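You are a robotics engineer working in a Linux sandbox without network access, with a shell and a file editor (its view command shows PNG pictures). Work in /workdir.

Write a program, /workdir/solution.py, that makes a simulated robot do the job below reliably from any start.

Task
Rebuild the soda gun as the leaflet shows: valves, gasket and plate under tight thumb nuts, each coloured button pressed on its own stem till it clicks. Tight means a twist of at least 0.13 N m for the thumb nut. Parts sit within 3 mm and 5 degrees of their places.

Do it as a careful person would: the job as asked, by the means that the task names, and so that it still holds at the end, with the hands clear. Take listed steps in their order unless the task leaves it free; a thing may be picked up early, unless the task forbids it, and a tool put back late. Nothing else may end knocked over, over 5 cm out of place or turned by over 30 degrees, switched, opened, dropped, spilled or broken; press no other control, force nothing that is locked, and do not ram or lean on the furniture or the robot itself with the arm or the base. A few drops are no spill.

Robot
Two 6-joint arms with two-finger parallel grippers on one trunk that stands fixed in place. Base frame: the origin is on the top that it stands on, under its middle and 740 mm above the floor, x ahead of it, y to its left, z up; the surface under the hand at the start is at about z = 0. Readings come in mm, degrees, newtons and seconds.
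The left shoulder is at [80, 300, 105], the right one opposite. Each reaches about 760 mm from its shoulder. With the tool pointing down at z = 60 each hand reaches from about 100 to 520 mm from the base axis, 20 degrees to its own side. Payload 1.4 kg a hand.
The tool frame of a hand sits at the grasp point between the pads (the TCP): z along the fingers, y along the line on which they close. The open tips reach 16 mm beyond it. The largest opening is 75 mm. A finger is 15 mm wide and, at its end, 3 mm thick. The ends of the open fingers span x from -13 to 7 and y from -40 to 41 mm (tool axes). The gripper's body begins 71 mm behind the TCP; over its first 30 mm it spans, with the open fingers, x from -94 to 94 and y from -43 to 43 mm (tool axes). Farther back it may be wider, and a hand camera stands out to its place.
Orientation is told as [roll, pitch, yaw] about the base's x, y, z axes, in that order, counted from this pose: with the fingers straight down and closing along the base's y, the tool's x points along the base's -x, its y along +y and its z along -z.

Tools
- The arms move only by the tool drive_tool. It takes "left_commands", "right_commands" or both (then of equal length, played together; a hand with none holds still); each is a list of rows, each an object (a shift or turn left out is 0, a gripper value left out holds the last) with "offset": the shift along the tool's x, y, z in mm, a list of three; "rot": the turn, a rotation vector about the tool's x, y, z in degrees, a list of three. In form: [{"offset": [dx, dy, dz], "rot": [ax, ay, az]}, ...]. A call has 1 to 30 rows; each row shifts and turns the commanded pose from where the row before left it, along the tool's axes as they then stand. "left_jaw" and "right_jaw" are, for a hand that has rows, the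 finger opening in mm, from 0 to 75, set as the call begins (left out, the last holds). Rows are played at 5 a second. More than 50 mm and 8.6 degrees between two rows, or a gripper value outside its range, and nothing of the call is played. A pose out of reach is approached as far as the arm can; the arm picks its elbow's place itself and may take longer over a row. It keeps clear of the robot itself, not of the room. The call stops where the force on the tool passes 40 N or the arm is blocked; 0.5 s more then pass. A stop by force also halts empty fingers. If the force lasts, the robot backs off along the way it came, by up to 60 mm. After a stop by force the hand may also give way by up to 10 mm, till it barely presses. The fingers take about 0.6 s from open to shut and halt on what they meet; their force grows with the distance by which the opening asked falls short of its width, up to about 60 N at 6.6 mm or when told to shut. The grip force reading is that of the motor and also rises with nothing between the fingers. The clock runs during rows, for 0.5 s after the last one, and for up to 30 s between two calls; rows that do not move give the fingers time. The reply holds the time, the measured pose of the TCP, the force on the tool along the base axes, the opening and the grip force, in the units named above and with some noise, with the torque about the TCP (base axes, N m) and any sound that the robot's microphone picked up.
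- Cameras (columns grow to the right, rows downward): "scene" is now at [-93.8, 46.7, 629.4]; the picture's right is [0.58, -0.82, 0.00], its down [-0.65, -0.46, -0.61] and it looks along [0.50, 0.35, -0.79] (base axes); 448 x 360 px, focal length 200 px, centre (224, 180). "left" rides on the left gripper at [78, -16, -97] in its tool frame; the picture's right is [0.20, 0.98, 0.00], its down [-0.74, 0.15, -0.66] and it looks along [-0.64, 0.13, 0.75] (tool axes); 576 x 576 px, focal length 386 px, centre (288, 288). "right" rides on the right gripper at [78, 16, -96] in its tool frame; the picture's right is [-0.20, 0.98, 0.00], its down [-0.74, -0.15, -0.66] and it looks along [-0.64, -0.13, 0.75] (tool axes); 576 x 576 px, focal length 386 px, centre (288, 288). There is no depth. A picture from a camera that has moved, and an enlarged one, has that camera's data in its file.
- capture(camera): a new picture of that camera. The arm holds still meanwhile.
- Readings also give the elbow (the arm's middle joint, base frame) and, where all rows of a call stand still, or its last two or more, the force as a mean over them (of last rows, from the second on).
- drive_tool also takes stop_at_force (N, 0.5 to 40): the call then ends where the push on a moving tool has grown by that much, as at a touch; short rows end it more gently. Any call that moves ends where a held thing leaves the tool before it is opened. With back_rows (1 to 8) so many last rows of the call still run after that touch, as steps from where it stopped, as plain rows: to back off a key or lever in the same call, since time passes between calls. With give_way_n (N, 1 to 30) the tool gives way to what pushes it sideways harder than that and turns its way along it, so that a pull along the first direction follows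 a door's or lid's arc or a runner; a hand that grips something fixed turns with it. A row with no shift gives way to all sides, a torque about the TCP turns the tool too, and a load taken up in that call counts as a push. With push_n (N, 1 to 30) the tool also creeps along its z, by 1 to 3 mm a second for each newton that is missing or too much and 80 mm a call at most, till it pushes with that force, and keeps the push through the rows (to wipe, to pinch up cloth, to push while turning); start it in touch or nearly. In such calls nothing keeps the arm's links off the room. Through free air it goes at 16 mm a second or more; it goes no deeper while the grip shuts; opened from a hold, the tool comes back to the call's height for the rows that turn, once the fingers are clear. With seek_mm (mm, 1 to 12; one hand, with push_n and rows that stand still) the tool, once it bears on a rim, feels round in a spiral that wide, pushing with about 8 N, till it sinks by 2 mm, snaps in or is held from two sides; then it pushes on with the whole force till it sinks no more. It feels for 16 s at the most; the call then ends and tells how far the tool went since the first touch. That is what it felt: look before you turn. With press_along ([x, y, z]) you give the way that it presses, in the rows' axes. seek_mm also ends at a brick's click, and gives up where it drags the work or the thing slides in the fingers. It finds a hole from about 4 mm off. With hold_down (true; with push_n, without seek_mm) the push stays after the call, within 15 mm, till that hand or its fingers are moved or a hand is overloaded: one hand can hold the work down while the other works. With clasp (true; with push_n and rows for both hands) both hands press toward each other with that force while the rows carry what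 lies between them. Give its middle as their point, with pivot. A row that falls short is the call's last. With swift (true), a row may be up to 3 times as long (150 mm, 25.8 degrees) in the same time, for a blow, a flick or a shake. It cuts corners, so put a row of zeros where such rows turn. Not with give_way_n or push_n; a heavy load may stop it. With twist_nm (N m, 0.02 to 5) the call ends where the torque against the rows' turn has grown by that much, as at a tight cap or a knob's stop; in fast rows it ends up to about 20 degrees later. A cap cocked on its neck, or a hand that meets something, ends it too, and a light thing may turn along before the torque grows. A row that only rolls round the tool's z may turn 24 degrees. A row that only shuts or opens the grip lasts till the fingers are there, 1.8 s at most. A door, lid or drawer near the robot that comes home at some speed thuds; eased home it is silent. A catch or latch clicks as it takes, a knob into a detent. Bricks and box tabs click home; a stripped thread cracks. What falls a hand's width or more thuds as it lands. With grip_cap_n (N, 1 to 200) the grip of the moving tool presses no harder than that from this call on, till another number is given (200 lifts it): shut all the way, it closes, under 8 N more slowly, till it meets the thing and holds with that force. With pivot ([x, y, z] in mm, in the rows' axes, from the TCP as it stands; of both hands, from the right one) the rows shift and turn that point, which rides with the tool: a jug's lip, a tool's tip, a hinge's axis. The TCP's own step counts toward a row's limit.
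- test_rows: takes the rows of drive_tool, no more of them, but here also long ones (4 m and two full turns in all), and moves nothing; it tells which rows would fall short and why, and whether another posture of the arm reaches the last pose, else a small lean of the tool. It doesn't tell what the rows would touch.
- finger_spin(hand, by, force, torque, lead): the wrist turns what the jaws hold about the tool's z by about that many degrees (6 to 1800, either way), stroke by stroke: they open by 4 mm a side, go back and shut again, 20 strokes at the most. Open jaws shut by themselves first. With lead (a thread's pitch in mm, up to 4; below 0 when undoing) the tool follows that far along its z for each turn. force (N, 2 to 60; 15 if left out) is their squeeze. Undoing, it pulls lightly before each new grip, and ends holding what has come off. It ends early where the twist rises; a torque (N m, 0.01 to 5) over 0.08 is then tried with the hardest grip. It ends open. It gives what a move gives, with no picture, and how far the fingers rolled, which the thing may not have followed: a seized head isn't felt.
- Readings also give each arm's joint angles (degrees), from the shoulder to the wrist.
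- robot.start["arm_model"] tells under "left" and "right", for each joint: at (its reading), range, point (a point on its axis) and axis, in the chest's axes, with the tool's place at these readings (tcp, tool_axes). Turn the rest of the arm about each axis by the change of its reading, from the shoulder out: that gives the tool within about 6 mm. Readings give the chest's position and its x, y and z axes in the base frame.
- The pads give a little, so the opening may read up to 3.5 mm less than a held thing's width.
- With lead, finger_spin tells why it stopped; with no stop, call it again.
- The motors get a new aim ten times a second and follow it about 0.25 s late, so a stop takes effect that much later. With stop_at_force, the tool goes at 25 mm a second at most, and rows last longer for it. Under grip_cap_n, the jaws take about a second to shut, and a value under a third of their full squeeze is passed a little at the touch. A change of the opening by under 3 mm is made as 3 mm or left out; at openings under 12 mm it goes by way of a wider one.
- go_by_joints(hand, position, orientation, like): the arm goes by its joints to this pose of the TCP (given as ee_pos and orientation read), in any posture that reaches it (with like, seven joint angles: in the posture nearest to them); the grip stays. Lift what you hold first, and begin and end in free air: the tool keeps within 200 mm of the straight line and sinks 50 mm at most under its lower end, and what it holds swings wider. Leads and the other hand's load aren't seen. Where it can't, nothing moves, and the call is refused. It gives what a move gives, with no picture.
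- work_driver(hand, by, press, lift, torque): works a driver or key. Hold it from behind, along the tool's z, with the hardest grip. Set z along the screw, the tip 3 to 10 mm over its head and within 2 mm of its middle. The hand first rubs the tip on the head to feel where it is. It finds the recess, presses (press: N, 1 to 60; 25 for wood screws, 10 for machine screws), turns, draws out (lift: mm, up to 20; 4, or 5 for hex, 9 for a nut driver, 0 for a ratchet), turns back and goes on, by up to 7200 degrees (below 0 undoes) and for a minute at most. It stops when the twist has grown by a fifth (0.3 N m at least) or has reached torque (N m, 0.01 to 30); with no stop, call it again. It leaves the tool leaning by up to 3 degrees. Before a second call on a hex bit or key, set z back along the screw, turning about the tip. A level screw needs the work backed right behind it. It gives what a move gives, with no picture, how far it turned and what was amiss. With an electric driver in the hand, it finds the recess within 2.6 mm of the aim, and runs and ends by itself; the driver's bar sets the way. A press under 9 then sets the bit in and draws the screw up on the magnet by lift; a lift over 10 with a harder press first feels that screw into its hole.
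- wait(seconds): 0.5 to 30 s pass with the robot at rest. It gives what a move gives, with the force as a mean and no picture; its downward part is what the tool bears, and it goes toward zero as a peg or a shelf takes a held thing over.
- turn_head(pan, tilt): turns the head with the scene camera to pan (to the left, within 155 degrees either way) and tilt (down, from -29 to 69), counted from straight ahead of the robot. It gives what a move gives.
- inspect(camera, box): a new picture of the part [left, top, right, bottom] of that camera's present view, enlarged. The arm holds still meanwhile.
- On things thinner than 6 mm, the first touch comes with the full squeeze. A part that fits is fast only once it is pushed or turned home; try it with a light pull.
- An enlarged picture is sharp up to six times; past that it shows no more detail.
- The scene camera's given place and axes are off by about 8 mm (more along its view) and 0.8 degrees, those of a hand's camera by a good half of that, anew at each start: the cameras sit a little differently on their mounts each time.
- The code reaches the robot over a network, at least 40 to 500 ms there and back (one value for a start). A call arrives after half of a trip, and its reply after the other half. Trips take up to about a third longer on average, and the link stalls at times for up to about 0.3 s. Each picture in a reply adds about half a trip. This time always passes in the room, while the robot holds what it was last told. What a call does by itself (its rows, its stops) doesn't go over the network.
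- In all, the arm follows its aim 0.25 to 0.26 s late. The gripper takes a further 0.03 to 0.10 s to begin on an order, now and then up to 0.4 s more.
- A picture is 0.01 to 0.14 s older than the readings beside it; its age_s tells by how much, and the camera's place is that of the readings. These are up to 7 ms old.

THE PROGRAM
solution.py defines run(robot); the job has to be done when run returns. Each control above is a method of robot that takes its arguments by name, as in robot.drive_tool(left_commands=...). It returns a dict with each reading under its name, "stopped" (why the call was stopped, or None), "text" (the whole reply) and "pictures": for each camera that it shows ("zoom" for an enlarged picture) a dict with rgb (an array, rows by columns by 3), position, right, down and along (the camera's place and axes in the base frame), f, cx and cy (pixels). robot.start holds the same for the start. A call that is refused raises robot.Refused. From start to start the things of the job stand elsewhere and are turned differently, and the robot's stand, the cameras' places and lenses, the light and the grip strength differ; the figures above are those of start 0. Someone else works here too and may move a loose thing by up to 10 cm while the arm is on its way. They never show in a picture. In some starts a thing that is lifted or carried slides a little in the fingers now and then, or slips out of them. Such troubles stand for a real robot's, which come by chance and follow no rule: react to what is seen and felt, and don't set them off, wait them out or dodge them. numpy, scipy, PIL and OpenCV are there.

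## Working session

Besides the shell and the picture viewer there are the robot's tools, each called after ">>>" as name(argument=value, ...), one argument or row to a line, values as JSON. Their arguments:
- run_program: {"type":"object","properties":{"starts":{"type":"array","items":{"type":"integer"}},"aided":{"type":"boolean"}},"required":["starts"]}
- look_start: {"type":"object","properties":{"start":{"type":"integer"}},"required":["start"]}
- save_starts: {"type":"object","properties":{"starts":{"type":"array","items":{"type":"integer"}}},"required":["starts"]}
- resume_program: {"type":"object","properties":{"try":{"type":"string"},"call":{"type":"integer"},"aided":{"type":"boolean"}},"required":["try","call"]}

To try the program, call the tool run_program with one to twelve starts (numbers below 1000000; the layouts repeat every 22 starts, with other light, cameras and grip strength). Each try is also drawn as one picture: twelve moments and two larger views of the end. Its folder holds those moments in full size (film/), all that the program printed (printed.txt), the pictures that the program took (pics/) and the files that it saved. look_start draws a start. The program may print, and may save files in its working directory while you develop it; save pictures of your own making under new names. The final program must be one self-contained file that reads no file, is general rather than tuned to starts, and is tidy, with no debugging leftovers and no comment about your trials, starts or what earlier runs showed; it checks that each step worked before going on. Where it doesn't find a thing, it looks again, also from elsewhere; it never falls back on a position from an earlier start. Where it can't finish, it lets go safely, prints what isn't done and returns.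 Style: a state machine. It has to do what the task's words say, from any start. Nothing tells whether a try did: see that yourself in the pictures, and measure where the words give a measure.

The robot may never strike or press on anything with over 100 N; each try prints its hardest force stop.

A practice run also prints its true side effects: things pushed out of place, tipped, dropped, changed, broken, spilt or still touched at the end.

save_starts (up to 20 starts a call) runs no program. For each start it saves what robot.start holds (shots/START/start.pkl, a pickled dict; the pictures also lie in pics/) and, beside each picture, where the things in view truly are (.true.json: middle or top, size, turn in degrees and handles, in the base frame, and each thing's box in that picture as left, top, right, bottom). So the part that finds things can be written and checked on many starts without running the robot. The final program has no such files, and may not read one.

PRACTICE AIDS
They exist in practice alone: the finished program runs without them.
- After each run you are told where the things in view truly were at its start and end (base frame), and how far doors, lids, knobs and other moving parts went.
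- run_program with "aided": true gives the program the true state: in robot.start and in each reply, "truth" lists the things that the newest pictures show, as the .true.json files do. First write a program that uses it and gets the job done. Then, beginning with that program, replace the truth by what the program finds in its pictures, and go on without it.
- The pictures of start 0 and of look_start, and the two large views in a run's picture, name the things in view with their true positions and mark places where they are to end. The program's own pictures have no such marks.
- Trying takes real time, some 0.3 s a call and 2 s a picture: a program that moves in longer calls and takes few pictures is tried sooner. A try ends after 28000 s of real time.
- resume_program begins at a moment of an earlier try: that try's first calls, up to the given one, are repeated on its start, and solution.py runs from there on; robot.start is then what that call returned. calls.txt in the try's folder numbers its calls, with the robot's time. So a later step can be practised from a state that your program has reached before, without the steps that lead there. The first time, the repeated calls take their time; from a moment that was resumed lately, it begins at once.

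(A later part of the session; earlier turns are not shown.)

```bash
cd /workdir; cat src/c_view.py src/d_parts.py
```

```text
# ---------------------------------------------------------------------------------- pictures

class View:
    """A picture of the hand camera, with the place that it was truly taken from."""

    def __init__(self, picture, arm, joints, slack, opening):
        self.rgb = np.asarray(picture["rgb"], np.uint8)
        self.focal = picture["f"]
        self.centre = np.array([picture["cx"], picture["cy"]]) - 0.5
        self.joints, self.slack, self.opening = joints, slack, opening
        self.place(arm)

    def place(self, arm):
        self.tool = arm.true_pose(self.joints, self.slack)
        self.camera = self.tool @ arm.mount
        self.eye = self.camera[:3, 3]

    @cached_property
    def rims(self):
        return hole_rims(self)

    def pixels(self, points):
        seen = (np.asarray(points, float) - self.eye) @ self.camera[:3, :3]
        return seen[..., :2] / np.maximum(seen[..., 2:], 1) * self.focal + self.centre

    def sights(self, pixels):
        """The directions, in the camera's axes, in which these pixels look."""
        flat = (np.asarray(pixels, float) - self.centre) / self.focal
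        return np.concatenate([flat, np.ones_like(flat[..., :1])], axis=-1)

    def on_level(self, pixels, height):
        rays = self.sights(pixels) @ self.camera[:3, :3].T
        return self.eye + rays * (height - self.eye[2]) / np.minimum(rays[..., 2:], -1e-3)

    def scale(self, point):
        """Pixels per mm at that point."""
        return self.focal / np.maximum((point - self.eye) @ self.camera[:3, 2], 1)

    def inside(self, pixels, margin=2):
        size = np.array(self.rgb.shape[1::-1])
        return np.all((pixels >= margin) & (pixels <= size - 1 - margin), axis=-1)


def sample(image, pixels):
    """The picture's values at these places between its pixels."""
    pixels = np.asarray(pixels, np.float32)
    flat = pixels.reshape(-1, 2)
    padded = np.pad(flat, ((0, -len(flat) % 1024), (0, 0))).reshape(-1, 1024, 2)
    values = cv2.remap(np.asarray(image, np.float32), padded, None, cv2.INTER_LINEAR,
                       borderMode=cv2.BORDER_REPLICATE)
    return values.reshape(-1, *image.shape[2:])[:len(flat)].reshape(
        pixels.shape[:-1] + image.shape[2:])


def peak_places(profiles, steps):
    """Where each row has its peak, between the steps."""
    k = np.clip(profiles.argmax(axis=1), 1, len(steps) - 2)
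    before, at, after = (profiles[np.arange(len(k)), k + d] for d in (-1, 0, 1))
    between = np.clip(0.5 * (before - after) / np.minimum(before - 2 * at + after, -1e-9), -1, 1)
    return steps[k] + between * (steps[1] - steps[0])


def ellipse_of(points):
    """The best ellipse's middle, half axes and directions, and how far the points stray from it."""
    middle, size, angle = cv2.fitEllipse(points.astype(np.float32))
    half, axes = np.maximum(np.array(size) / 2, 0.1), turn(UP * angle)[:2, :2]
    stray = (length((points - middle) @ axes / half) - 1).std() * half.min()
    return np.array(middle), half, axes, stray


def circle_of(points):
    """The middle and radius of the best circle through points of one level."""
    flat = points[:, :2] - points[0, :2]
    fit = np.linalg.lstsq(np.c_[2 * flat, np.ones(len(flat))], (flat ** 2).sum(1), rcond=None)[0]
    return points[0] + [fit[0], fit[1], 0], length(flat - fit[:2]).mean()


def hole_rims(view, widest=45):
    """The rims of all round, dark holes, as pixels."""
    red = view.rgb[..., 0].astype(np.float32)
    smooth = cv2.GaussianBlur(red, (0, 0), 0.8)
    around = cv2.morphologyEx(smooth, cv2.MORPH_CLOSE, np.ones((widest, widest), np.uint8))
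    ring = np.array([heading(angle)[:2] for angle in np.arange(32) * 360 / 32])
    steps = np.arange(-2.5, 3.6, 0.25)
    rims = []
    for share in (0.3, 0.55, 0.75):
        dark = cv2.morphologyEx((smooth < share * around).astype(np.uint8), cv2.MORPH_OPEN,
                                np.ones((2, 2), np.uint8))
        for outline in cv2.findContours(dark, cv2.RETR_LIST, cv2.CHAIN_APPROX_NONE)[0]:
            points = outline[:, 0].astype(float)
            if not (14 < len(points) < 4.5 * widest and view.inside(points).all()):
                continue
            middle, half, axes, stray = ellipse_of(points)
            if not (stray < 0.5 + half.min() / 100 and half.min() > 2
                    and half.max() < 2.6 * half.min()):
                continue
            points, normals = middle + (ring * half) @ axes.T, unit((ring / half) @ axes.T)
            profiles = sample(red, points[:, None] + normals[:, None] * steps[:, None])
            slopes = ndimage.gaussian_filter1d(profiles, 2, axis=1, order=1, mode="nearest")
            points = points + normals * peak_places(slopes, steps)[:, None]
            middle, half, _, stray = ellipse_of(points)
            if stray < 0.3 + half.min() / 100 and all(length(middle - rim.mean(0)) > 4 for rim in rims):
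                rims.append(points)
    return rims


def hole_grid(across, along):
    return np.array([[x * across, y * along, 0] for x in (0.5, -0.5) for y in (1.5, 0.5, -0.5, -1.5)])


BORES = hole_grid(30, 28)
STUDS = np.array([[0, 76, 0], [0, -76, 0]], float)


@dataclass(eq=False)
class Panel:
    """A thing that is known by two rows of four holes in its top. Its own y runs along the rows."""
    name: str
    holes: np.ndarray
    radius: float
    size: tuple
    top: float
    steadiness: float
    pose: np.ndarray = None

    def solid(self):
        wide, long = np.divide(self.size, 2)
        return Solid(carried(self.pose, box((-wide, wide), (-long, long), (-self.top, 0))))

    def circles(self, view):
        """The middles and radii of those rims in a picture that can be holes of this thing."""
        circles = []
        for rim in view.rims:
            points = view.on_level(rim, self.top)
            middle, radius = circle_of(points)
            red, green, _ = np.median(sample(view.rgb, view.pixels(1.6 * points - 0.6 * middle)), axis=0)
            if 0.55 < radius / self.radius < 1.4 and (red > 1.6 * green) == (self.name == "gasket"):
                circles.append([*middle, radius])
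        return np.reshape(circles, (-1, 4))

    def discover(self, views, least=8, scale_error=0.17):
        """Pairs of a hole and where it is seen, if the pictures show enough of the pattern."""
        circles = np.concatenate([self.circles(view) for view in views])
        middles, radii = circles[:, :3], circles[:, 3]
        along, across = length(self.holes[1] - self.holes[2]), length(self.holes[2] - self.holes[6])
        gaps, best = length(middles[:, None] - middles), []
        for a, b in np.argwhere(np.abs(np.log(gaps / along + 1e-9)) < scale_error):
            scale = gaps[a, b] / along
            for c in np.flatnonzero(np.abs(gaps[a] / across / scale - 1) < scale_error):
                ahead, aside = middles[b] - middles[a], middles[c] - middles[a]
                if np.cross(unit(ahead), unit(aside))[2] < 0.96:
                    continue
                grid = [middles[a] + i * ahead + j * aside for j in (0, 1) for i in (2, 1, 0, -1)]
                misses = length(np.array(grid)[:, None] - middles)[::1 if ahead[1] > 0 else -1]
                found = [(hole, miss.argmin()) for hole, miss in zip(self.holes, misses) if miss.min() < 3]
                size = np.median([radii[k] for _, k in found]) / self.radius / scale
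                if len(found) > max(len(best), least - 1) and abs(np.log(size)) < 0.15:
                    best = [(hole, middles[k]) for hole, k in found]
        return best

    def recognise(self, view, within=3.0):
        """Pairs of a hole and where it is seen, for the holes that are about where they were."""
        middles = self.circles(view)[:, :3]
        gaps = length(middles[:, None] - carried(self.pose, self.holes))
        return [(self.holes[gap.argmin()], middle)
                for middle, gap in zip(middles, gaps) if gap.min() < within]

    def sighting(self, view, pairs):
        holes, middles = (np.array(points) for points in zip(*pairs))
        return view, self, holes, view.sights(view.pixels(middles))


def pose_from(pairs):
    """The flat pose that brings the first points of the pairs onto the second ones."""
    own, seen = (np.array(points) for points in zip(*pairs))
    a, b = own - own.mean(0), seen - seen.mean(0)
    rotation = turn(UP * bearing([np.sum(a * b), np.cross(a, b)[:, 2].sum()]))
    return frame(rotation, seen.mean(0) - rotation @ own.mean(0))


def tint(rgb):
    """A colour without its brightness: the logarithms of red and of green over blue."""
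    return np.log((rgb[..., :2] + 3.0) / (rgb[..., 2:] + 3.0))


def bluer(colour, other):
    return np.all(tint(colour)[..., 0] < tint(other)[..., 0] - 0.11)


def fingertip(view, side):
    """The pixel of a fingertip that stands out against the bare table, or None."""
    rgb = cv2.GaussianBlur(view.rgb.astype(np.float32), (0, 0), 1.0)
    expected = carried(view.tool, fingertip_place(side, view.opening))
    ahead = unit(view.pixels(expected + view.tool[:3, 2]) - view.pixels(expected))
    level = cv2.threshold(rgb[..., 2].astype(np.uint8), 0, 1, cv2.THRESH_OTSU)[0]
    labels, _ = ndimage.label(rgb[..., 2] < level)
    if not labels[-1].any():
        return None
    finger = labels == np.bincount(labels[-1][labels[-1] > 0]).argmax()
    points = np.argwhere(finger)[:, ::-1].astype(float)
    depth = ((points @ ahead).max() - points @ ahead) / view.scale(expected)
    tip = points[depth < 0.4].mean(0)
    width = np.ptp(points[depth < 3] @ [ahead[1], -ahead[0]]) / view.scale(expected)
    beyond = tip + 2 * view.scale(expected) * (ahead @ [turn(UP * a)[:2, :2] for a in (-80, 0, 80)])
    on_table = bluer(sample(rgb, beyond), np.median(rgb[finger], axis=0))
    return tip if on_table and 2.5 < width < 7 and view.inside(tip, 20) else None


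def fingertip_place(side, opening):
    return np.array([4.55, side * (opening / 2 + 1.8) - 0.25, 15.9])


def calibrate(arm, sightings, tips):
    """Fits the arm's errors and the panels' poses to the holes and fingertips that were seen.

    A sighting is (view, panel, holes, sights); a tip is (place on the hand, sight).
    """
    views, panels = (list(dict.fromkeys(sighting[k] for sighting in sightings)) for k in (0, 1))

    def apply(values):
        arm.set_errors(values[:len(arm.expected)])
        for panel, flat in zip(panels, values[len(arm.expected):].reshape(-1, 3)):
            panel.pose = flat_frame(*flat, panel.top)

    def misses(values):
        apply(values)
        result = []
        for view in views:
            view.place(arm)
        for view, panel, holes, sights in sightings:
            seen = carried(inverse(view.camera) @ panel.pose, holes)
            miss = seen[:, :2] - sights[:, :2] * seen[:, 2:]
            result += [(miss - miss.mean(0)).ravel() / panel.steadiness, miss.mean(0) / 0.25]
        for place, sight in tips:
            seen = carried(inverse(arm.mount), place)
            result.append((seen[:2] - sight[:2] * seen[2]) / 0.1)
        result = np.concatenate(result)
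        return np.r_[result / (1 + (result / 3) ** 2) ** 0.25, (arm.values - arm.expected) / arm.spread]

    start = np.r_[arm.values, np.ravel([[*p.pose[:2, 3], bearing(p.pose[:3, 0])] for p in panels])]
    fit = least_squares(misses, start, x_scale="jac", max_nfev=25, ftol=1e-4)
    misses(fit.x)
    return fit


# ------------------------------------------------------------------------------- round parts

@dataclass
class Grip:
    """Where a part is held: the width there and the height over its foot. Then the force."""
    width: float
    height: float
    force: float


@dataclass(eq=False)
class Shape:
    """A round part: its outline as (radius, height) from the foot up, and the edges that show.

    The clarity is the share of these edges that a picture commonly brings out.
    """
    name: str
    outline: list
    circles: list
    sides: list
    clarity: float = 0.88
    grip: Grip = None

    @property
    def height(self):
        return self.outline[-1][1]

    @property
    def radius(self):
        return max(radius for radius, _ in self.outline)

    def corners(self):
        return np.array([radius * heading(angle) + UP * height
                         for radius, height in self.outline for angle in range(0, 360, 30)])

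    def resting(self, middle, level, tilt, yaw=0.0):
        """The pose in which it stands (tilt 0), lies (90) or stands upside down (180) there."""
        rotation = turn(UP * yaw) @ turn([0, tilt, 0])
        height = self.radius if tilt == 90 else self.height / 2
        return frame(rotation, np.r_[middle[:2], level + height] - rotation[:, 2] * self.height / 2)

    def contains(self, points):
        radii, heights = np.transpose(self.outline)
        return length(points[..., :2]) < np.interp(points[..., 2], heights, radii, 0, 0) - 0.12

    def edges(self, pose, eye, spacing):
        """Points of the edges that are seen from the eye, and the edges' directions there."""
        eye = carried(inverse(pose), eye)
        points, directions = [], []
        for radius, height in self.circles:
            around = np.linspace(0, 2 * np.pi, int(2 * np.pi * radius / spacing) + 4, endpoint=False)
            cos, sin = np.cos(around), np.sin(around)
            points.append(np.c_[radius * cos, radius * sin, np.full(len(around), height)])
            directions.append(np.c_[-sin, cos, 0 * sin])
        for (radius, low, high), side in itertools.product(self.sides, (-1, 1)):
            grazing = np.degrees(np.arccos(radius / max(length(eye[:2]), radius)))
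            heights = np.arange(low, high, spacing)
            points.append(radius * heading(bearing(eye) + side * grazing) + heights[:, None] * UP)
            directions.append(np.tile(UP, (len(heights), 1)))
        points, directions = np.concatenate(points), np.concatenate(directions)
        steps = np.array([0.5, 1, 2, 3, 4.5, 6, 8, 11, 14, 18, 23])
        seen = ~self.contains(points[:, None] + unit(eye - points)[:, None] * steps[:, None]).any(1)
        return carried(pose, points[seen]), directions[seen] @ pose[:3, :3].T


SPOOL = Shape("valve", [(3.3, 0), (4.8, 1.6), (4.8, 19), (3.5, 19.01), (3.5, 35.6), (2.3, 37)],
              [(3.3, -0.3), (4.8, 1.4), (4.95, 4.9), (4.85, 6.35), (4.95, 13.9), (4.85, 15.35), (4.8, 19.05),
               (3.5, 19.2), (3.5, 35.6), (2.3, 37)], [(4.8, 1.6, 19), (3.5, 19, 35.6)],
              0.63, Grip(7, 31, 40))
BUTTON = Shape("button", [(7.5, 0), (7.5, 13), (6.5, 14)],
               [(3.7, 0), (7.5, 0), (7.5, 13), (6.5, 14)], [(7.5, 0, 13)], grip=Grip(15, 10.5, 50))
NUT = Shape("thumb nut", [(8, 0), (8, 3), (7, 5), (7, 7), (10, 8), (10, 19), (9, 20)],
            [(2.8, 0), (8, 0), (8, 3), (9, 20), (2.8, 20)], [(10.1, 8, 19)],
            grip=Grip(20, 15, 40))
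BORE = Shape("bore", [(0, 0), (0, 0.01)], [(5.3, 0)], [])
HOLE = Shape("hole", [(0, 0), (0, 0.01)], [(4.0, 0)], [])
STEM = Shape("stem", [(3.5, 0), (3.5, 9.6), (2.3, 11)], [(3.5, 9.6), (2.3, 11)], [(3.5, 1, 9.6)], 0.7)


@dataclass(eq=False)
class Pattern:
    """Round marks, each a shape and its place, that are found and fitted as one thing."""
    marks: list
    clarity: float = 0.8
    height: float = 0.0

    def edges(self, pose, eye, spacing):
        edges = [shape.edges(pose @ frame(None, place), eye, spacing) for shape, place in self.marks]
        return tuple(map(np.concatenate, zip(*edges)))


# The buttons' colours beside the table's, as logarithms: red over green, green over blue, and
# brightness. Then how much each of these varies with the light.
COLOURS = {"white": ((0.13, 0.12, 0.32), (0.04, 0.04, 0.15)),
           "yellow": ((0.26, 0.61, 0.28), (0.05, 0.18, 0.18)),
           "green": ((-0.32, 0.33, -0.18), (0.1, 0.1, 0.15)),
           "brown": ((0.21, 0.08, -0.33), (0.08, 0.09, 0.14)),
           "purple": ((0.27, -0.31, -0.2), (0.09, 0.09, 0.15)),
           "orange": ((0.57, 0.48, 0.29), (0.08, 0.17, 0.16)),
           "blue": ((-0.15, -0.29, -0.07), (0.08, 0.09, 0.15)),
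           "red": ((0.75, 0.06, 0.15), (0.17, 0.05, 0.15))}

# The finger's outline, from its tip up: z, the x of its two edges, and its thickness.
FINGER = [(14.5, -5, 5.5, 3), (9, -10, 7, 4), (-2, -19, 7.5, 6), (-13, -30, 7.5, 7.5),
          (-32, -46, 8, 14), (-44, -64, 9, 18), (-55, -94, 10, 21), (-71, -94, 10, 21)]
# Rack, wrist and camera, in the tool's frame.
HAND_BLOCKS = [box((-94, 13), (-45, 45), (-101, -71)), box((-82, -6), (-38, 38), (-240, -101)),
               box((58, 112), (-42, 12), (-135, -108)), box((72, 96), (-40, 10), (-108, -83))]


def hand_pieces(opening):
    """The corners of the hand's convex pieces, in the tool's frame."""
    pieces = list(HAND_BLOCKS)
    for side, ends in itertools.product((-1, 1), zip(FINGER, FINGER[1:])):
        pieces.append(np.array([[x, side * (opening / 2 + y), z] for z, far, near, thickness in ends
                                for x in (far, near) for y in (0, thickness)]))
    return pieces


def surface(corners, spacing):
    """Points on the faces of a piece with eight corners."""
    grid = corners.reshape(2, 2, 2, 3)
    for axis in range(3):
        ends = np.moveaxis(grid, axis, 0)
        grid = np.linspace(*ends, int(np.ceil(length(ends[1] - ends[0]).max() / spacing)) + 1, axis=axis)
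    outer = np.ones(grid.shape[:3], bool)
    outer[1:-1, 1:-1, 1:-1] = False
    return grid[outer]


@cache
def hand_points(opening):
    """Points all over the hand, and the room that each of them should have."""
    points = np.concatenate([surface(piece, 2.5 + length(piece.mean(axis=0)) / 13)
                             for piece in hand_pieces(opening)])
    return points, 0.4 + length(points - [0, 0, 8]) / 25


def paint(view, pieces, margin):
    """The pixels that convex pieces cover, with a margin in mm."""
    mask = np.zeros(view.rgb.shape[:2], np.uint8)
    for corners in pieces:
        ends = np.array(list(itertools.combinations(corners, 2)))
        points = np.linspace(ends[:, 0], ends[:, 1], 12).reshape(-1, 3)
        points = points[(points - view.eye) @ view.camera[:3, 2] > 15]
        if len(points) > 2:
            hull = cv2.convexHull(np.clip(view.pixels(points), -2e4, 2e4).astype(np.int32))
            cv2.fillConvexPoly(mask, hull, 1)
            cv2.polylines(mask, [hull], True, 1, int(2 * margin * view.scale(points).min()) + 1)
    return mask > 0


class Edges:
    """Finds and fits round parts by the edges in a picture, wherever the hand doesn't cover it."""

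    def __init__(self, view, solids=()):
        self.view, self.solids = view, list(solids)
        hand = [carried(view.tool, piece) for piece in hand_pieces(view.opening)[4:]]
        hand.append(carried(view.tool, hand_pieces(0)[0]))
        self.free = ~paint(view, hand, 0.7 if view.focal > 800 else 1.5)
        self.tones = cv2.GaussianBlur(np.sqrt(view.rgb.astype(np.float32) + 4), (0, 0),
                                      0.7 + view.focal / 3000)
        across, down = (cv2.Sobel(self.tones, -1, *order) / 8 for order in ((1, 0), (0, 1)))
        self.grain = 2.5 * np.sqrt(np.median((across ** 2 + down ** 2).sum(2))) + 0.01
        xx, yy, xy = (cv2.GaussianBlur(product.sum(2), (0, 0), 0.6)
                      for product in (across ** 2, down ** 2, across * down))
        self.field = np.dstack([xx - yy, 2 * xy]) * (self.free / (xx + yy + self.grain ** 2))[..., None]
        self.layers = np.dstack([self.field, self.free]).astype(np.float32)

    def busyness(self):
        """How much each pixel's surroundings show edges of more than one direction."""
        strength = length(self.field)
        strong = self.field * (strength ** 2)[..., None]
        width = 6 * self.view.focal / 386
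        return (cv2.GaussianBlur(strength ** 3, (0, 0), width)
                - length(cv2.GaussianBlur(strong, (0, 0), width)))

    def outline(self, shape, pose):
        """Points of a part's edges, their pixels, and the edges' normals, as long as they show."""
        spacing = max(0.6, 1.3 / self.view.scale(pose[:3, 3]))
        points, directions = shape.edges(pose, self.view.eye, spacing)
        pixels = self.view.pixels(points)
        along = (self.view.pixels(points + 0.01 * directions) - pixels) * 100 / self.view.scale(pose[:3, 3])
        along *= in_sight(self.solids, self.view.eye, points + 0.5 * UP)[:, None] + 1e-6
        return points, pixels, along[:, ::-1] * [1, -1]

    def search(self, shape, pose, reach):
        """Slides a part over its level by up to that many mm. Gives the best pose and its score."""
        view = self.view
        _, pixels, normals = self.outline(shape, pose)
        middle = carried(pose, UP * shape.height / 2)
        stride = max(1, int(view.scale(middle) / 4))
        half = int(reach * view.scale(middle) / stride) * stride
        pixels = np.clip(np.rint(pixels), -half - 1, np.add(view.rgb.shape[1::-1], half)).astype(int)
        corner = pixels.min(axis=0) - half
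        patch = cv2.warpAffine(self.layers, np.c_[np.eye(2), -corner],
                               (pixels.max(axis=0) + half + 1 - corner).tolist(), flags=cv2.INTER_NEAREST)
        windows = sliding_window_view(patch, (2 * half + 1,) * 2, axis=(0, 1))[..., ::stride, ::stride]
        columns, rows = (pixels - corner - half).T
        windows = windows[rows, columns]
        doubled = np.c_[normals[:, 0] ** 2 - normals[:, 1] ** 2, 2 * normals.prod(axis=1)]
        weights = length(doubled)
        scores = (np.tensordot(doubled.astype(np.float32), windows[:, :2], 2)
                  / np.maximum(np.tensordot(weights, windows[:, 2], 1),
                               max(0.7 * weights.sum(), 0.2 * len(weights))))
        slide = np.array(np.unravel_index(scores.argmax(), scores.shape))[::-1] * stride - half
        shift = view.on_level(view.pixels(middle) + slide, middle[2]) - middle
        return shifted(pose, shift), float(scores.max()) / shape.clarity

    def fit(self, shape, pose, spread, axes=None):
        """Refines a part's pose. The spread tells how far it may shift and turn along the axes."""
        view, axes = self.view, np.eye(3) if axes is None else axes
        middle = carried(pose, UP * shape.height / 2)
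        scale, change = view.scale(middle), np.zeros(6)

        def moved(by):
            return shifted(turned(pose, axes @ by[3:], middle), axes @ by[:3])

        for reach in (0.7, 0.5, 0.35, 0.25, 0.25):
            points, pixels, normals = self.outline(shape, moved(change))
            shares, normals = length(normals), unit(normals)
            steps = np.linspace(-1, 1, 21) * max(reach * scale, 2)
            places = pixels[:, None] + normals[:, None] * steps[:, None]
            ahead, behind = (sample(self.tones, places + k * normals[:, None]) for k in (0.5, -0.5))
            slopes = length(ahead - behind)
            nearness = np.exp(-0.5 * (steps / steps[-1]) ** 2 * (reach > 0.3))
            offsets = peak_places(slopes * nearness, steps)
            strength = slopes.max(1) ** 2 / (slopes.max(1) ** 2 + (2 * self.grain) ** 2)
            usable = view.inside(pixels) & (sample(self.free, places).min(1) > 0.99)
            weights = usable * shares * strength * (np.abs(offsets) < 0.9 * steps[-1])
            own = carried(inverse(moved(change)), points)
            slope = np.transpose([((view.pixels(carried(moved(change + 0.01 * step), own)) - pixels)
                                   * normals).sum(1) / 0.01 for step in np.eye(6)])
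            step, tolerance = np.zeros(6), max(0.07 * scale, 0.35)
            for width in (4, 2, 1):
                trust = weights / (1 + ((offsets - slope @ step) / tolerance / width) ** 2)
                trust /= (2 * tolerance) ** 2
                step = np.linalg.solve(slope.T @ (slope * trust[:, None]) + np.diag(1 / np.square(spread)),
                                       slope.T @ (trust * offsets) - change / np.square(spread))
            change += step
        return moved(change), self.search(shape, moved(change), 0)[1]


def colour_gap(colour, name):
    mean, spread = COLOURS[name]
    return np.sum(((colour - mean) / spread) ** 2 + 2 * np.log(spread))


@dataclass(eq=False)
class Part:
    """A round part where it was last seen, or where it was put."""
    shape: Shape
    pose: np.ndarray
    score: float = 1.0
    colour: np.ndarray = None
    home: bool = False

    @property
    def kind(self):
        """What it is: a valve, a thumb nut, or the colour of a button."""
        if self.shape is not BUTTON or self.colour is None:
            return self.shape.name
        return min(COLOURS, key=lambda name: colour_gap(self.colour, name))

    @property
    def middle(self):
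        return carried(self.pose, UP * self.shape.height / 2)

    @property
    def tilt(self):
        return np.degrees(np.arccos(np.clip(self.pose[2, 2], -1, 1)))

    @cached_property
    def solid(self):
        return Solid(carried(self.pose, self.shape.corners()))
```

```bash
cd /workdir; cat src/e_bench.py src/f_finder.py src/g_planner.py
```

```text
# ------------------------------------------------------------------------------------- bench

# Places to look over the table from: azimuth and radius from the arm's foot, height, and the
# hand's turn and pitch.
LOOKOUTS = [(0, 290, 145, 0, 0), (-25, 290, 135, 0, 0), (-55, 280, 135, 0, 0),
            (-70, 200, 135, 0, 0), (-40, 160, 135, 0, 0), (0, 150, 135, -90, 0),
            (0, 150, 135, 0, 0), (0, 150, 135, 90, 0), (45, 160, 135, 0, 0),
            (75, 220, 135, 0, 0), (60, 320, 135, 0, 0), (45, 270, 135, 0, 0),
            (20, 270, 135, 0, 0), (22, 370, 135, 0, 0), (44, 400, 135, 0, -10),
            (27, 450, 140, 0, -12), (8, 400, 135, 0, -10), (-14, 400, 135, 0, -10),
            (-34, 400, 135, 0, -10), (-15, 370, 135, -80, 0), (15, 370, 135, -90, 0),
            (-8, 370, 135, 90, 0), (-5, 320, 215, 0, -20)]

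# The gun in its cradle, from the table under the middle of its bores. Its head points along y.
CRADLE = loft((-100, 40, 0, 3), (140, 40, 0, 3))
GUN_BODY = loft((-92, 30, 25, 66), (92, 30, 25, 66))
GUN_HEAD = loft((92, 27, 25, 64), (126, 21.5, 35, 64), (136, 13, 38, 64))
GUN_FITTINGS = [loft((-92, 27, 25, 64), (-108, 17, 30, 60)),
                loft((-108, 11, 38, 60), (-145, 11, 0, 58), (-160, 11, 0, 40)),
                loft((-167, 8, 0, 6), (-157, 18, 0, 6), (-141, 18, 0, 6), (-131, 8, 0, 6)),
                box((-35, 35), (54, 71), (0, 55)), box((-35, 35), (-71, -54), (0, 55)),
                box((-2.5, 2.5), (73.5, 78.5), (66, 86)), box((-2.5, 2.5), (-78.5, -73.5), (66, 86))]
# The room that is left to the things of the neighbouring workplace, in the same frame.
NEIGHBOURS = [box((-135, -45), (-700, -288), (0, 88)), box((-45, 62), (-700, -288), (0, 45)),
              box((-45, 400), (-700, -338), (0, 60))]
ARM_BASE = [box((-100, 36), (-100, 100), (0, 10)),
            np.array([42 * heading(angle) + z * UP for angle in range(0, 360, 30) for z in (0, 100)])]


class Bench:
    """What stands on the table, as far as the hand camera has seen it."""

    def __init__(self, hand):
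        self.hand, self.arm = hand, hand.arm
        cover = np.r_[BORES, STUDS]
        self.gun = Panel("gun", BORES, 5.3, (60, 180), 66.0, 0.06)
        self.gasket = Panel("gasket", cover, 4.0, (57, 178), 14.5, 0.15)
        self.plate = Panel("plate", cover, 4.0, (57, 178), 16.0, 0.15)
        self.holder = Panel("holder", hole_grid(40, 42), 5.8, (75, 165), 18.0, 0.15)
        self.panels = [self.gun, self.gasket, self.plate, self.holder]
        self.parts, self.fixtures, self.ledges, self.table_tint = [], [], [], None

    def lookout(self, azimuth, radius, height, spin, pitch):
        point = self.arm.foot + heading(azimuth) * radius + UP * height
        return self.arm.within_reach(tool_pose(point, azimuth + spin, pitch))

    def facing(self, point, yaw, pitch):
        """A pose from which the point is seen a little beyond the fingertips."""
        pose = tool_pose(point, yaw, pitch)
        return self.arm.within_reach(shifted(pose, -pose[:3, :3] @ [22, -5, 66]))

    def calibrate(self):
        """Looks over the table and calibrates the arm. Returns the pictures."""
        hand, views, sightings, tips = self.hand, [], [], {-1: [], 1: []}
        panels = [self.gun, self.gasket, self.plate]

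        def look_from(pose):
            wanted = [side for side in tips if len(tips[side]) < 2]
            self.travel(pose, left_jaw=75 if wanted else 4)
            view = hand.look()
            views.append(view)
            for panel in panels:
                pairs = panel.discover([view])
                if pairs:
                    panel.pose = pose_from(pairs)
                    sightings.append(panel.sighting(view, pairs))
            for side in wanted:
                place = fingertip_place(side, hand.opening)
                points = carried(view.tool, place + [[8, 0, 8], [-8, 0, -12]])
                if bluer(*sample(cv2.blur(view.rgb, (5, 5)), view.pixels(points))):
                    zoom = hand.look(carried(hand.pose, place), 40)
                    pixel = fingertip(zoom, side)
                    if pixel is not None:
                        tips[side].append((place, zoom.sights(pixel)))

        for place in LOOKOUTS:
            look_from(self.lookout(*place))
        if self.gun.pose is None:
            raise Trouble("the gun is not to be seen")
        middle = self.gun.pose[:3, 3]
        for spin, pitch in ((-100, 0), (-55, 12), (0, -28), (0, 0), (55, 12), (100, -10)):
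            look_from(self.facing(middle, self.arm.azimuth(middle) + spin, pitch))
        for _ in range(2):
            self.fit = calibrate(self.arm, sightings, tips[-1] + tips[1])
            for view in views:
                view.place(self.arm)
            sightings = [panel.sighting(view, panel.recognise(view))
                         for view, panel in itertools.product(views, panels)
                         if panel.pose is not None and len(panel.recognise(view)) >= 3]
        pairs = self.holder.discover(views, 5, 0.04)
        self.holder.pose = pose_from(pairs) if pairs else None
        self.tips, self.sightings = tips, sightings
        return views

    def at_gun(self, points):
        """Points that are told from the table under the gun's middle."""
        return carried(shifted(self.gun.pose, -UP * self.gun.top), points)

    def bare(self, view, points):
        """For points of the table: whether the picture shows the bare table there."""
        colours = sample(cv2.blur(view.rgb, (3, 3)), view.pixels(points))
        like_table = length(tint(colours) - self.table_tint) < 0.11
        return like_table & (colours[..., 2] > 30) & view.inside(view.pixels(points))

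    def furnish(self, views):
        """Sets up the obstacles that stay where they are."""
        tints = np.concatenate([tint(view.rgb[:300:8, ::8]).reshape(-1, 2) for view in views])
        self.table_tint = np.median(tints[tints[:, 0] < np.percentile(tints[:, 0], 40)], axis=0)
        self.ledges = [Solid(self.at_gun(corners)) for corners in (CRADLE, GUN_BODY, GUN_HEAD)]
        self.fixtures = [Solid(self.at_gun(corners)) for corners in GUN_FITTINGS + NEIGHBOURS]
        self.fixtures += [Solid(self.arm.foot + corners) for corners in ARM_BASE]
        self.fixtures.append(self.leaflet(views))

    def leaflet(self, views):
        """The leaning leaflet behind the gun: it stands where no picture shows the bare table."""
        ahead, aside = np.arange(140, 230, 2.0), np.arange(-60, 360, 4.0)
        points = self.at_gun(box(ahead, aside, [0]))
        bare = np.any([self.bare(view, points) & (view.scale(points) > 1.1) for view in views], axis=0)
        bare = ndimage.binary_opening(bare.reshape(len(ahead), -1), np.ones((2, 2)))
        end = aside[np.argmax(np.cumsum(0.25 - bare[ahead > 190].mean(axis=0)))] + 6
        rows = bare[:, (aside < end - 15) & (aside > end - 300)].mean(axis=1)
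        foot = ahead[np.argmax(np.cumsum(rows - 0.12))] - 4
        return Solid(self.at_gun(np.r_[box((foot, foot + 200), (-750, end), [0]),
                                       box([foot + 193], (-750, end), [265])]))

    def supports(self):
        """The things with a flat top that a part can rest on."""
        return self.ledges + [panel.solid() for panel in self.panels[1:]
                              if self.ledges and panel.pose is not None]

    def solids(self, without=None):
        return self.fixtures + self.supports() + [p.solid for p in self.parts if p is not without]

    def room(self, pose, opening, solids, load=None):
        """How much more than it needs the hand has around it, with the points of what it holds."""
        points, margins = hand_points(round(opening))
        if load is not None:
            points, margins = np.r_[points, load], np.r_[margins, np.full(len(load), 1.0)]
        points = carried(pose, points)
        return min(clearance(solids, points, margins), (points[:, 2] - margins).min() + 0.5)

    def route(self, start, goal, load=None, height=130):
        """The joint angles on the way up, across and down, high enough to clear everything."""
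        hand, arm, solids = self.hand, self.arm, self.solids()

        def raised(pose, level):
            rise, outward = max(level - pose[2, 3], 0), heading(arm.azimuth(pose[:3, 3]))
            cramped = 165 - (pose[:3, 3] - arm.foot) @ outward
            shift = UP * rise + outward * np.clip(cramped, 0, 2 * max(pose[2, 3] + rise - 80, 0))
            return arm.within_reach(shifted(pose, shift * (rise > 0)))

        def climb(pose, level):
            count = int(np.ceil(max(level - pose[2, 3], 0) / 25))
            return [hand.joints_for(raised(pose, z)) for z in np.linspace(pose[2, 3], level, count + 1)]

        for level in np.arange(height, 300, 15):
            up, down = climb(start, level), climb(goal, level)[::-1]
            count = int(np.ceil(np.abs(up[-1] - down[0]).max() / 5))
            across = [raised(arm.true_pose(joints, 0), level)
                      for joints in np.linspace(up[-1], down[0], count + 1)[1:-1]]
            if all(self.room(pose, hand.opening, solids, load) > 9 for pose in across):
                return up[1:] + [hand.joints_for(pose) for pose in across] + down
        raise Trouble("there is no way to a place")

    def travel(self, goal, load=None, **options):
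        self.hand.fly(self.route(self.hand.pose, goal, load), **options)


# ------------------------------------------------------------------------------------ finder

UPRIGHT = [(0, 0)]
TOPPLED = [(90, yaw) for yaw in range(0, 360, 10)] + [(180, 0)]


class Finder:
    """Finds the round parts in one picture."""

    def __init__(self, bench, view):
        self.bench, self.view, self.supports = bench, view, bench.supports()
        self.solids = self.supports + bench.fixtures
        self.edges = Edges(view, self.solids)

    @cached_property
    def spots(self):
        """The pixels at which something small stands out, the clearest first."""
        busyness, spots = self.edges.busyness(), []
        while busyness.max() > 0.13:
            spots.append(np.array(np.unravel_index(busyness.argmax(), busyness.shape))[::-1])
            cv2.circle(busyness, spots[-1].tolist(), int(self.view.focal / 24), 0, -1)
        return spots

    def shows(self, part):
        """Whether the picture shows the place of a part well enough to tell if it is there."""
        axis = carried(part.pose, np.outer(np.linspace(2, part.shape.height - 2, 5), UP))
        pixels = self.view.pixels(axis)
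        return (self.view.inside(pixels, 6).all() and sample(self.edges.free, pixels).min() > 0.9
                and self.view.scale(part.middle) > 1.1
                and in_sight(self.solids, self.view.eye, axis + UP).mean() > 0.5)

    def covers(self, part, pixel):
        axis = self.view.pixels(carried(part.pose, np.outer(np.linspace(0, part.shape.height, 9), UP)))
        return length(axis - pixel).min() < (part.shape.radius + 2) * self.view.scale(part.middle)

    def is_level(self, point, level):
        """Whether that level is the one that things rest on at the point."""
        under = point[None] * [1, 1, 0] + UP * (level - 0.5)
        return ((level == 0 or clearance(self.supports, under, enough=1) < 0)
                and clearance(self.solids, under + 1.5 * UP, enough=1) > 0)

    def best(self, pixel, level, shape, ways, reach=9.0):
        """The part of that shape that fits best near the pixel, if it can rest there."""
        found = []
        for tilt, yaw in ways:
            height = shape.radius if tilt == 90 else shape.height / 2
            pose = shape.resting(self.view.on_level(pixel, level + height), level, tilt, yaw)
            found.append(Part(shape, *self.edges.search(shape, pose, reach)))
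        part = max(found, key=lambda part: part.score)
        return part if part.score > 0.62 and self.is_level(part.middle, level) else None

    def measure(self, part):
        """The part as a close picture shows it, near its place and resting as it did."""
        swings = range(-24, 25, 6) if 45 < part.tilt < 135 else [0]
        pose = max((self.edges.search(part.shape, turned(part.pose, UP * swing, part.middle), 9)
                    for swing in swings), key=lambda found: found[1])[0]
        part = Part(part.shape, *self.edges.fit(part.shape, pose, [3, 3, 0.1, 0.1, 0.1, 5]), part.colour)
        colour = self.colour(part) if part.shape is BUTTON else None
        return part if colour is None else replace(part, colour=colour)

    def candidates(self, pixel, levels, shapes, ways):
        for level in levels:
            point = self.view.on_level(pixel, level + 9)
            if (length(point - self.bench.arm.foot) < 640 and self.view.scale(point) > 1.1
                    and any(self.is_level(self.view.on_level(pixel, level + h), level) for h in (5, 14, 23))
                    and in_sight(self.solids, self.view.eye, point)[0]):
                yield from filter(None, (self.best(pixel, level, shape, ways) for shape in shapes))

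    def colour(self, part):
        """A button's colour beside that of the table, or None if too little of either is seen."""
        skin = replace(BUTTON, circles=[(7.5, 6.3), (7.5, 8.4), (7.5, 10.5), (5.9, 14)], sides=[])
        pixels = self.edges.outline(skin, part.pose)[1]
        pixels = pixels[self.view.inside(pixels) & (sample(self.edges.free, pixels) > 0.9)]
        coarse = self.view.rgb[::4, ::4]
        table = coarse[length(tint(coarse) - self.bench.table_tint) < 0.08]
        if len(pixels) < 10 or len(table) < 100:
            return None
        own = np.median(sample(self.view.rgb, pixels), axis=0)
        share = np.log((own + 12) / (np.median(table, axis=0) + 12))
        return np.r_[-np.diff(share), share.max()]


def rated(part, finders):
    """The part with the score and the colour that all the pictures give it, or None if unseen."""
    finders = [finder for finder in finders if finder.shows(part)]
    if not finders:
        return None
    poses, scores = zip(*(finder.edges.search(part.shape, part.pose, 2.0) for finder in finders))
    colours = [finder.colour(replace(part, pose=pose)) for finder, pose in zip(finders, poses)
               if part.shape is BUTTON]
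    colours = [colour for colour in colours if colour is not None]
    middle = np.average([pose[:3, 3] for pose in poses], axis=0, weights=np.square(scores) + 1e-6)
    return replace(part, pose=frame(part.pose[:3, :3], middle),
                   score=(sum(scores) + 0.3) / (len(scores) + 0.5),
                   colour=np.median(colours, axis=0) if colours else part.colour)


def take_stock(bench, views, lost=()):
    """Brings the list of parts up to date. Lost shapes are sought in every way and place."""
    finders = [Finder(bench, view) for view in views]
    for part in [part for part in bench.parts if not part.home]:
        now = rated(part, finders)
        if now is not None and now.score < 0.55:
            bench.parts.remove(part)

    def admit(parts):
        for part in sorted(filter(None, parts), key=lambda part: -part.score):
            others = [other for other in bench.parts if length(other.middle - part.middle) < 13]
            if part.score > 0.64 and all(not other.home and other.score < part.score - 0.1 for other in others):
                bench.parts = [other for other in bench.parts if other not in others] + [part]

    def seek(levels, shapes, ways):
        for finder in finders:
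            for pixel in finder.spots:
                if not any((part.home or part.score > 0.8) and finder.covers(part, pixel) for part in bench.parts):
                    found = sorted(finder.candidates(pixel, levels, shapes, ways), key=lambda part: -part.score)
                    admit([rated(part, finders) for part in found[:2]])

    if bench.holder.pose is not None:
        admit([rated(Part(SPOOL, frame(None, hole - 12.5 * UP)), finders)
               for hole in carried(bench.holder.pose, bench.holder.holes)])
    seek([0, 3], [SPOOL, BUTTON, NUT], UPRIGHT)
    if lost:
        seek([0] + [solid.high[2] for solid in bench.supports()], lost, UPRIGHT + TOPPLED)


# ----------------------------------------------------------------------------------- planner

LOOK_BACK = 45.0
HOVER = 14.0


def cheapest(options, *tests):
    """The least cost and its option. Each test adds to the cost, and is made only if it matters."""
    heap = [(cost, k, 0, option) for k, (cost, option) in enumerate(options)]
    heapq.heapify(heap)
    while heap:
        cost, k, stage, option = heapq.heappop(heap)
        if stage == len(tests):
            return cost, option
        cost += tests[stage](option)
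        if cost < np.inf:
            heapq.heappush(heap, (cost, k, stage + 1, option))
    return np.inf, None


def squeezed(part, tool):
    """The pose that a part takes in the tool's frame when the jaws shut on it."""
    hold = inverse(tool) @ part.pose
    point, axis = carried(hold, UP * part.shape.grip.height), hold[:3, 2]
    swing = np.degrees(np.cross(axis, unit(axis * [1, 0, 1])))
    return shifted(turned(hold, swing, point), point * [0, -1, 0])


def lean_of(hold):
    """By how much a held part leans when the fingers point straight down."""
    return -bearing([-hold[2, 2], hold[0, 2]])


def holding(hold, foot, yaw, tilt=0.0):
    """The tool's pose at which the held part has its foot there, with that tilt."""
    pose = tool_pose(foot, yaw, wrapped(tilt - lean_of(hold)))
    return shifted(pose, -pose[:3, :3] @ hold[:3, 3])


@dataclass(eq=False)
class Grasp:
    """A way to take a part. The hand comes and goes upright, or slanted along its fingers."""
    part: Part
    yaw: float
    pitch: float
    roll: float
    aside: float
    slanted: bool
    opening: float

    @cached_property
    def pose(self):
        point = carried(self.part.pose, UP * self.part.shape.grip.height)
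        pose = (tool_pose(point, self.yaw, self.pitch) @ frame(turn([self.roll, 0, 0]))
                @ frame(None, [-self.aside, 0, -8]))
        tips = carried(pose, np.concatenate(hand_pieces(self.opening)[4:]))[:, 2].min()
        return shifted(pose, UP * max(self.part.solid.low[2] + 2.4 - tips, 0))

    @cached_property
    def hold(self):
        return squeezed(self.part, self.pose)

    def back(self, distance):
        return shifted(self.pose, distance * (-self.pose[:3, 2] if self.slanted else UP))


class Planner:
    """Chooses how to take a part and how to put it down."""

    def __init__(self, bench):
        self.bench, self.hand, self.arm = bench, bench.hand, bench.arm
        self.chance = np.random.default_rng(0)

    def awkwardness(self, pose):
        """The cost of an arm's posture."""
        joints = self.arm.joints_for(pose)
        leeway = -np.inf if joints is None else self.arm.leeway(joints)
        return max(10 - leeway, 0) / 4 if leeway > -10 else np.inf

    def tightness(self, poses, opening, solids):
        """The cost of passing near things on the way out from the first pose."""
        least = 3.0
        for pose in poses:
            least = min(least, self.bench.room(pose, opening, solids)
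                        - min(length((pose - poses[0])[:3, 3]) / 15, 4))
            if least < 0:
                return np.inf
        return 2 * (3 - least)

    def refusal(self, above, pose):
        """No cost if the robot lets the hand go to the first pose and on to the second one."""
        try:
            path = self.bench.route(self.hand.pose, above) + self.hand.straight(above, pose, 15)
        except Trouble:
            return np.inf
        return 0 if self.hand.allows(path) else np.inf

    def putting(self, shape, hold, places, solids, confirm=False):
        """The cost and the tool's pose for putting a part on the best of these places.

        A place is a cost, the point for the part's foot, and the part's tilt.
        """
        def above(pose):
            return shifted(pose, UP * 34)

        options = [(cost + abs(spin) / 60, (foot, self.arm.azimuth(foot) + spin, tilt))
                   for cost, foot, tilt in places if abs(wrapped(tilt - lean_of(hold))) < 75
                   for spin in range(-135, 136, 15)]
        tests = [self.awkwardness, lambda pose: self.awkwardness(above(pose)),
                 lambda pose: self.tightness([pose, above(pose)], shape.grip.width + 8, solids)]
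        if confirm:
            tests.append(lambda pose: self.refusal(above(pose), pose))
        return cheapest([(cost, holding(hold, *way)) for cost, way in options], *tests)

    def spare_places(self, part, solids):
        """Free places on the table, for a part that has to be taken anew on its way."""
        points = [self.arm.foot + radius * heading(azimuth)
                  for radius in range(170, 420, 30) for azimuth in range(-70, 71, 7)]
        rooms = [clearance(solids, point + np.outer([8, 30], UP), enough=60) for point in points]
        best = np.argsort(-np.array(rooms) + 8 * self.chance.random(len(points)))[:4]
        ways = [(8, 0, 0)] + [(cost, side * tilt, part.shape.radius) for side in (-1, 1)
                              for cost, tilt in ((20, 90), (22, 105)) if part.tilt > tilt - 45]
        return [(cost, points[k] + UP * height, tilt) for k in best for cost, tilt, height in ways]

    def grasps(self, part, whim):
        """All ways to take a part, each with its cost. A whim makes for other choices."""
        azimuth, axis = self.arm.azimuth(part.middle), part.pose[:3, 2]
        lying = abs(axis[2]) < 0.7
        yaws = bearing(axis) + np.array([0, 180]) if lying else azimuth + np.arange(-135, 136, 15)
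        pitches = range(-44, 45, 4) if lying else range(-40, 41, 8)
        whims = {yaw: whim * self.chance.random() for yaw in yaws}
        for yaw, pitch, roll, aside, slanted, play in itertools.product(
                yaws, pitches, [0] if lying else [0, -10, 10, -20, 20], (0, 3), (False, True), (12, 7)):
            if pitch or roll or not slanted:
                cost = (abs(wrapped(yaw - azimuth)) / 60 + abs(pitch) / 10 + abs(roll) / 4 + aside / 2
                        + slanted / 2 + (12 - play) / 4 + whims[yaw])
                yield cost, Grasp(part, yaw, pitch, roll, aside, slanted, part.shape.grip.width + play)

    def taking(self, part, seat, whim=0.0):
        """The best grasp for bringing a part to its seat, or else nearer to that."""
        others = self.bench.solids(without=part)
        spare, known = self.spare_places(part, others), {}

        def way_out(grasp):
            poses = [grasp.back(distance) for distance in (0, 15, 30, LOOK_BACK)]
            poses += [shifted(poses[-1], UP * rise) for rise in (25, 50) if poses[-1][2, 3] + rise < 130]
            load = carried(grasp.hold, part.shape.corners())
            if grasp.slanted and any(clearance(others, carried(grasp.back(distance), load)) < 0.5
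                                     for distance in (4, 15, 30)):
                return np.inf
            return self.tightness(poses, grasp.opening, others + [part.solid])

        def onward(grasp):
            key = round(lean_of(grasp.hold)), *grasp.hold[:3, 3].round()
            if key not in known:
                known[key] = self.putting(part.shape, grasp.hold, seat.places(grasp.hold) + spare, others)[0]
            return known[key]

        grasp = cheapest(self.grasps(part, whim), lambda grasp: self.awkwardness(grasp.pose),
                         lambda grasp: self.awkwardness(grasp.back(LOOK_BACK)), way_out, onward,
                         lambda grasp: self.refusal(grasp.back(LOOK_BACK), grasp.pose))[1]
        if grasp is None:
            raise Trouble(f"no way to take the {part.kind}")
        return grasp
```

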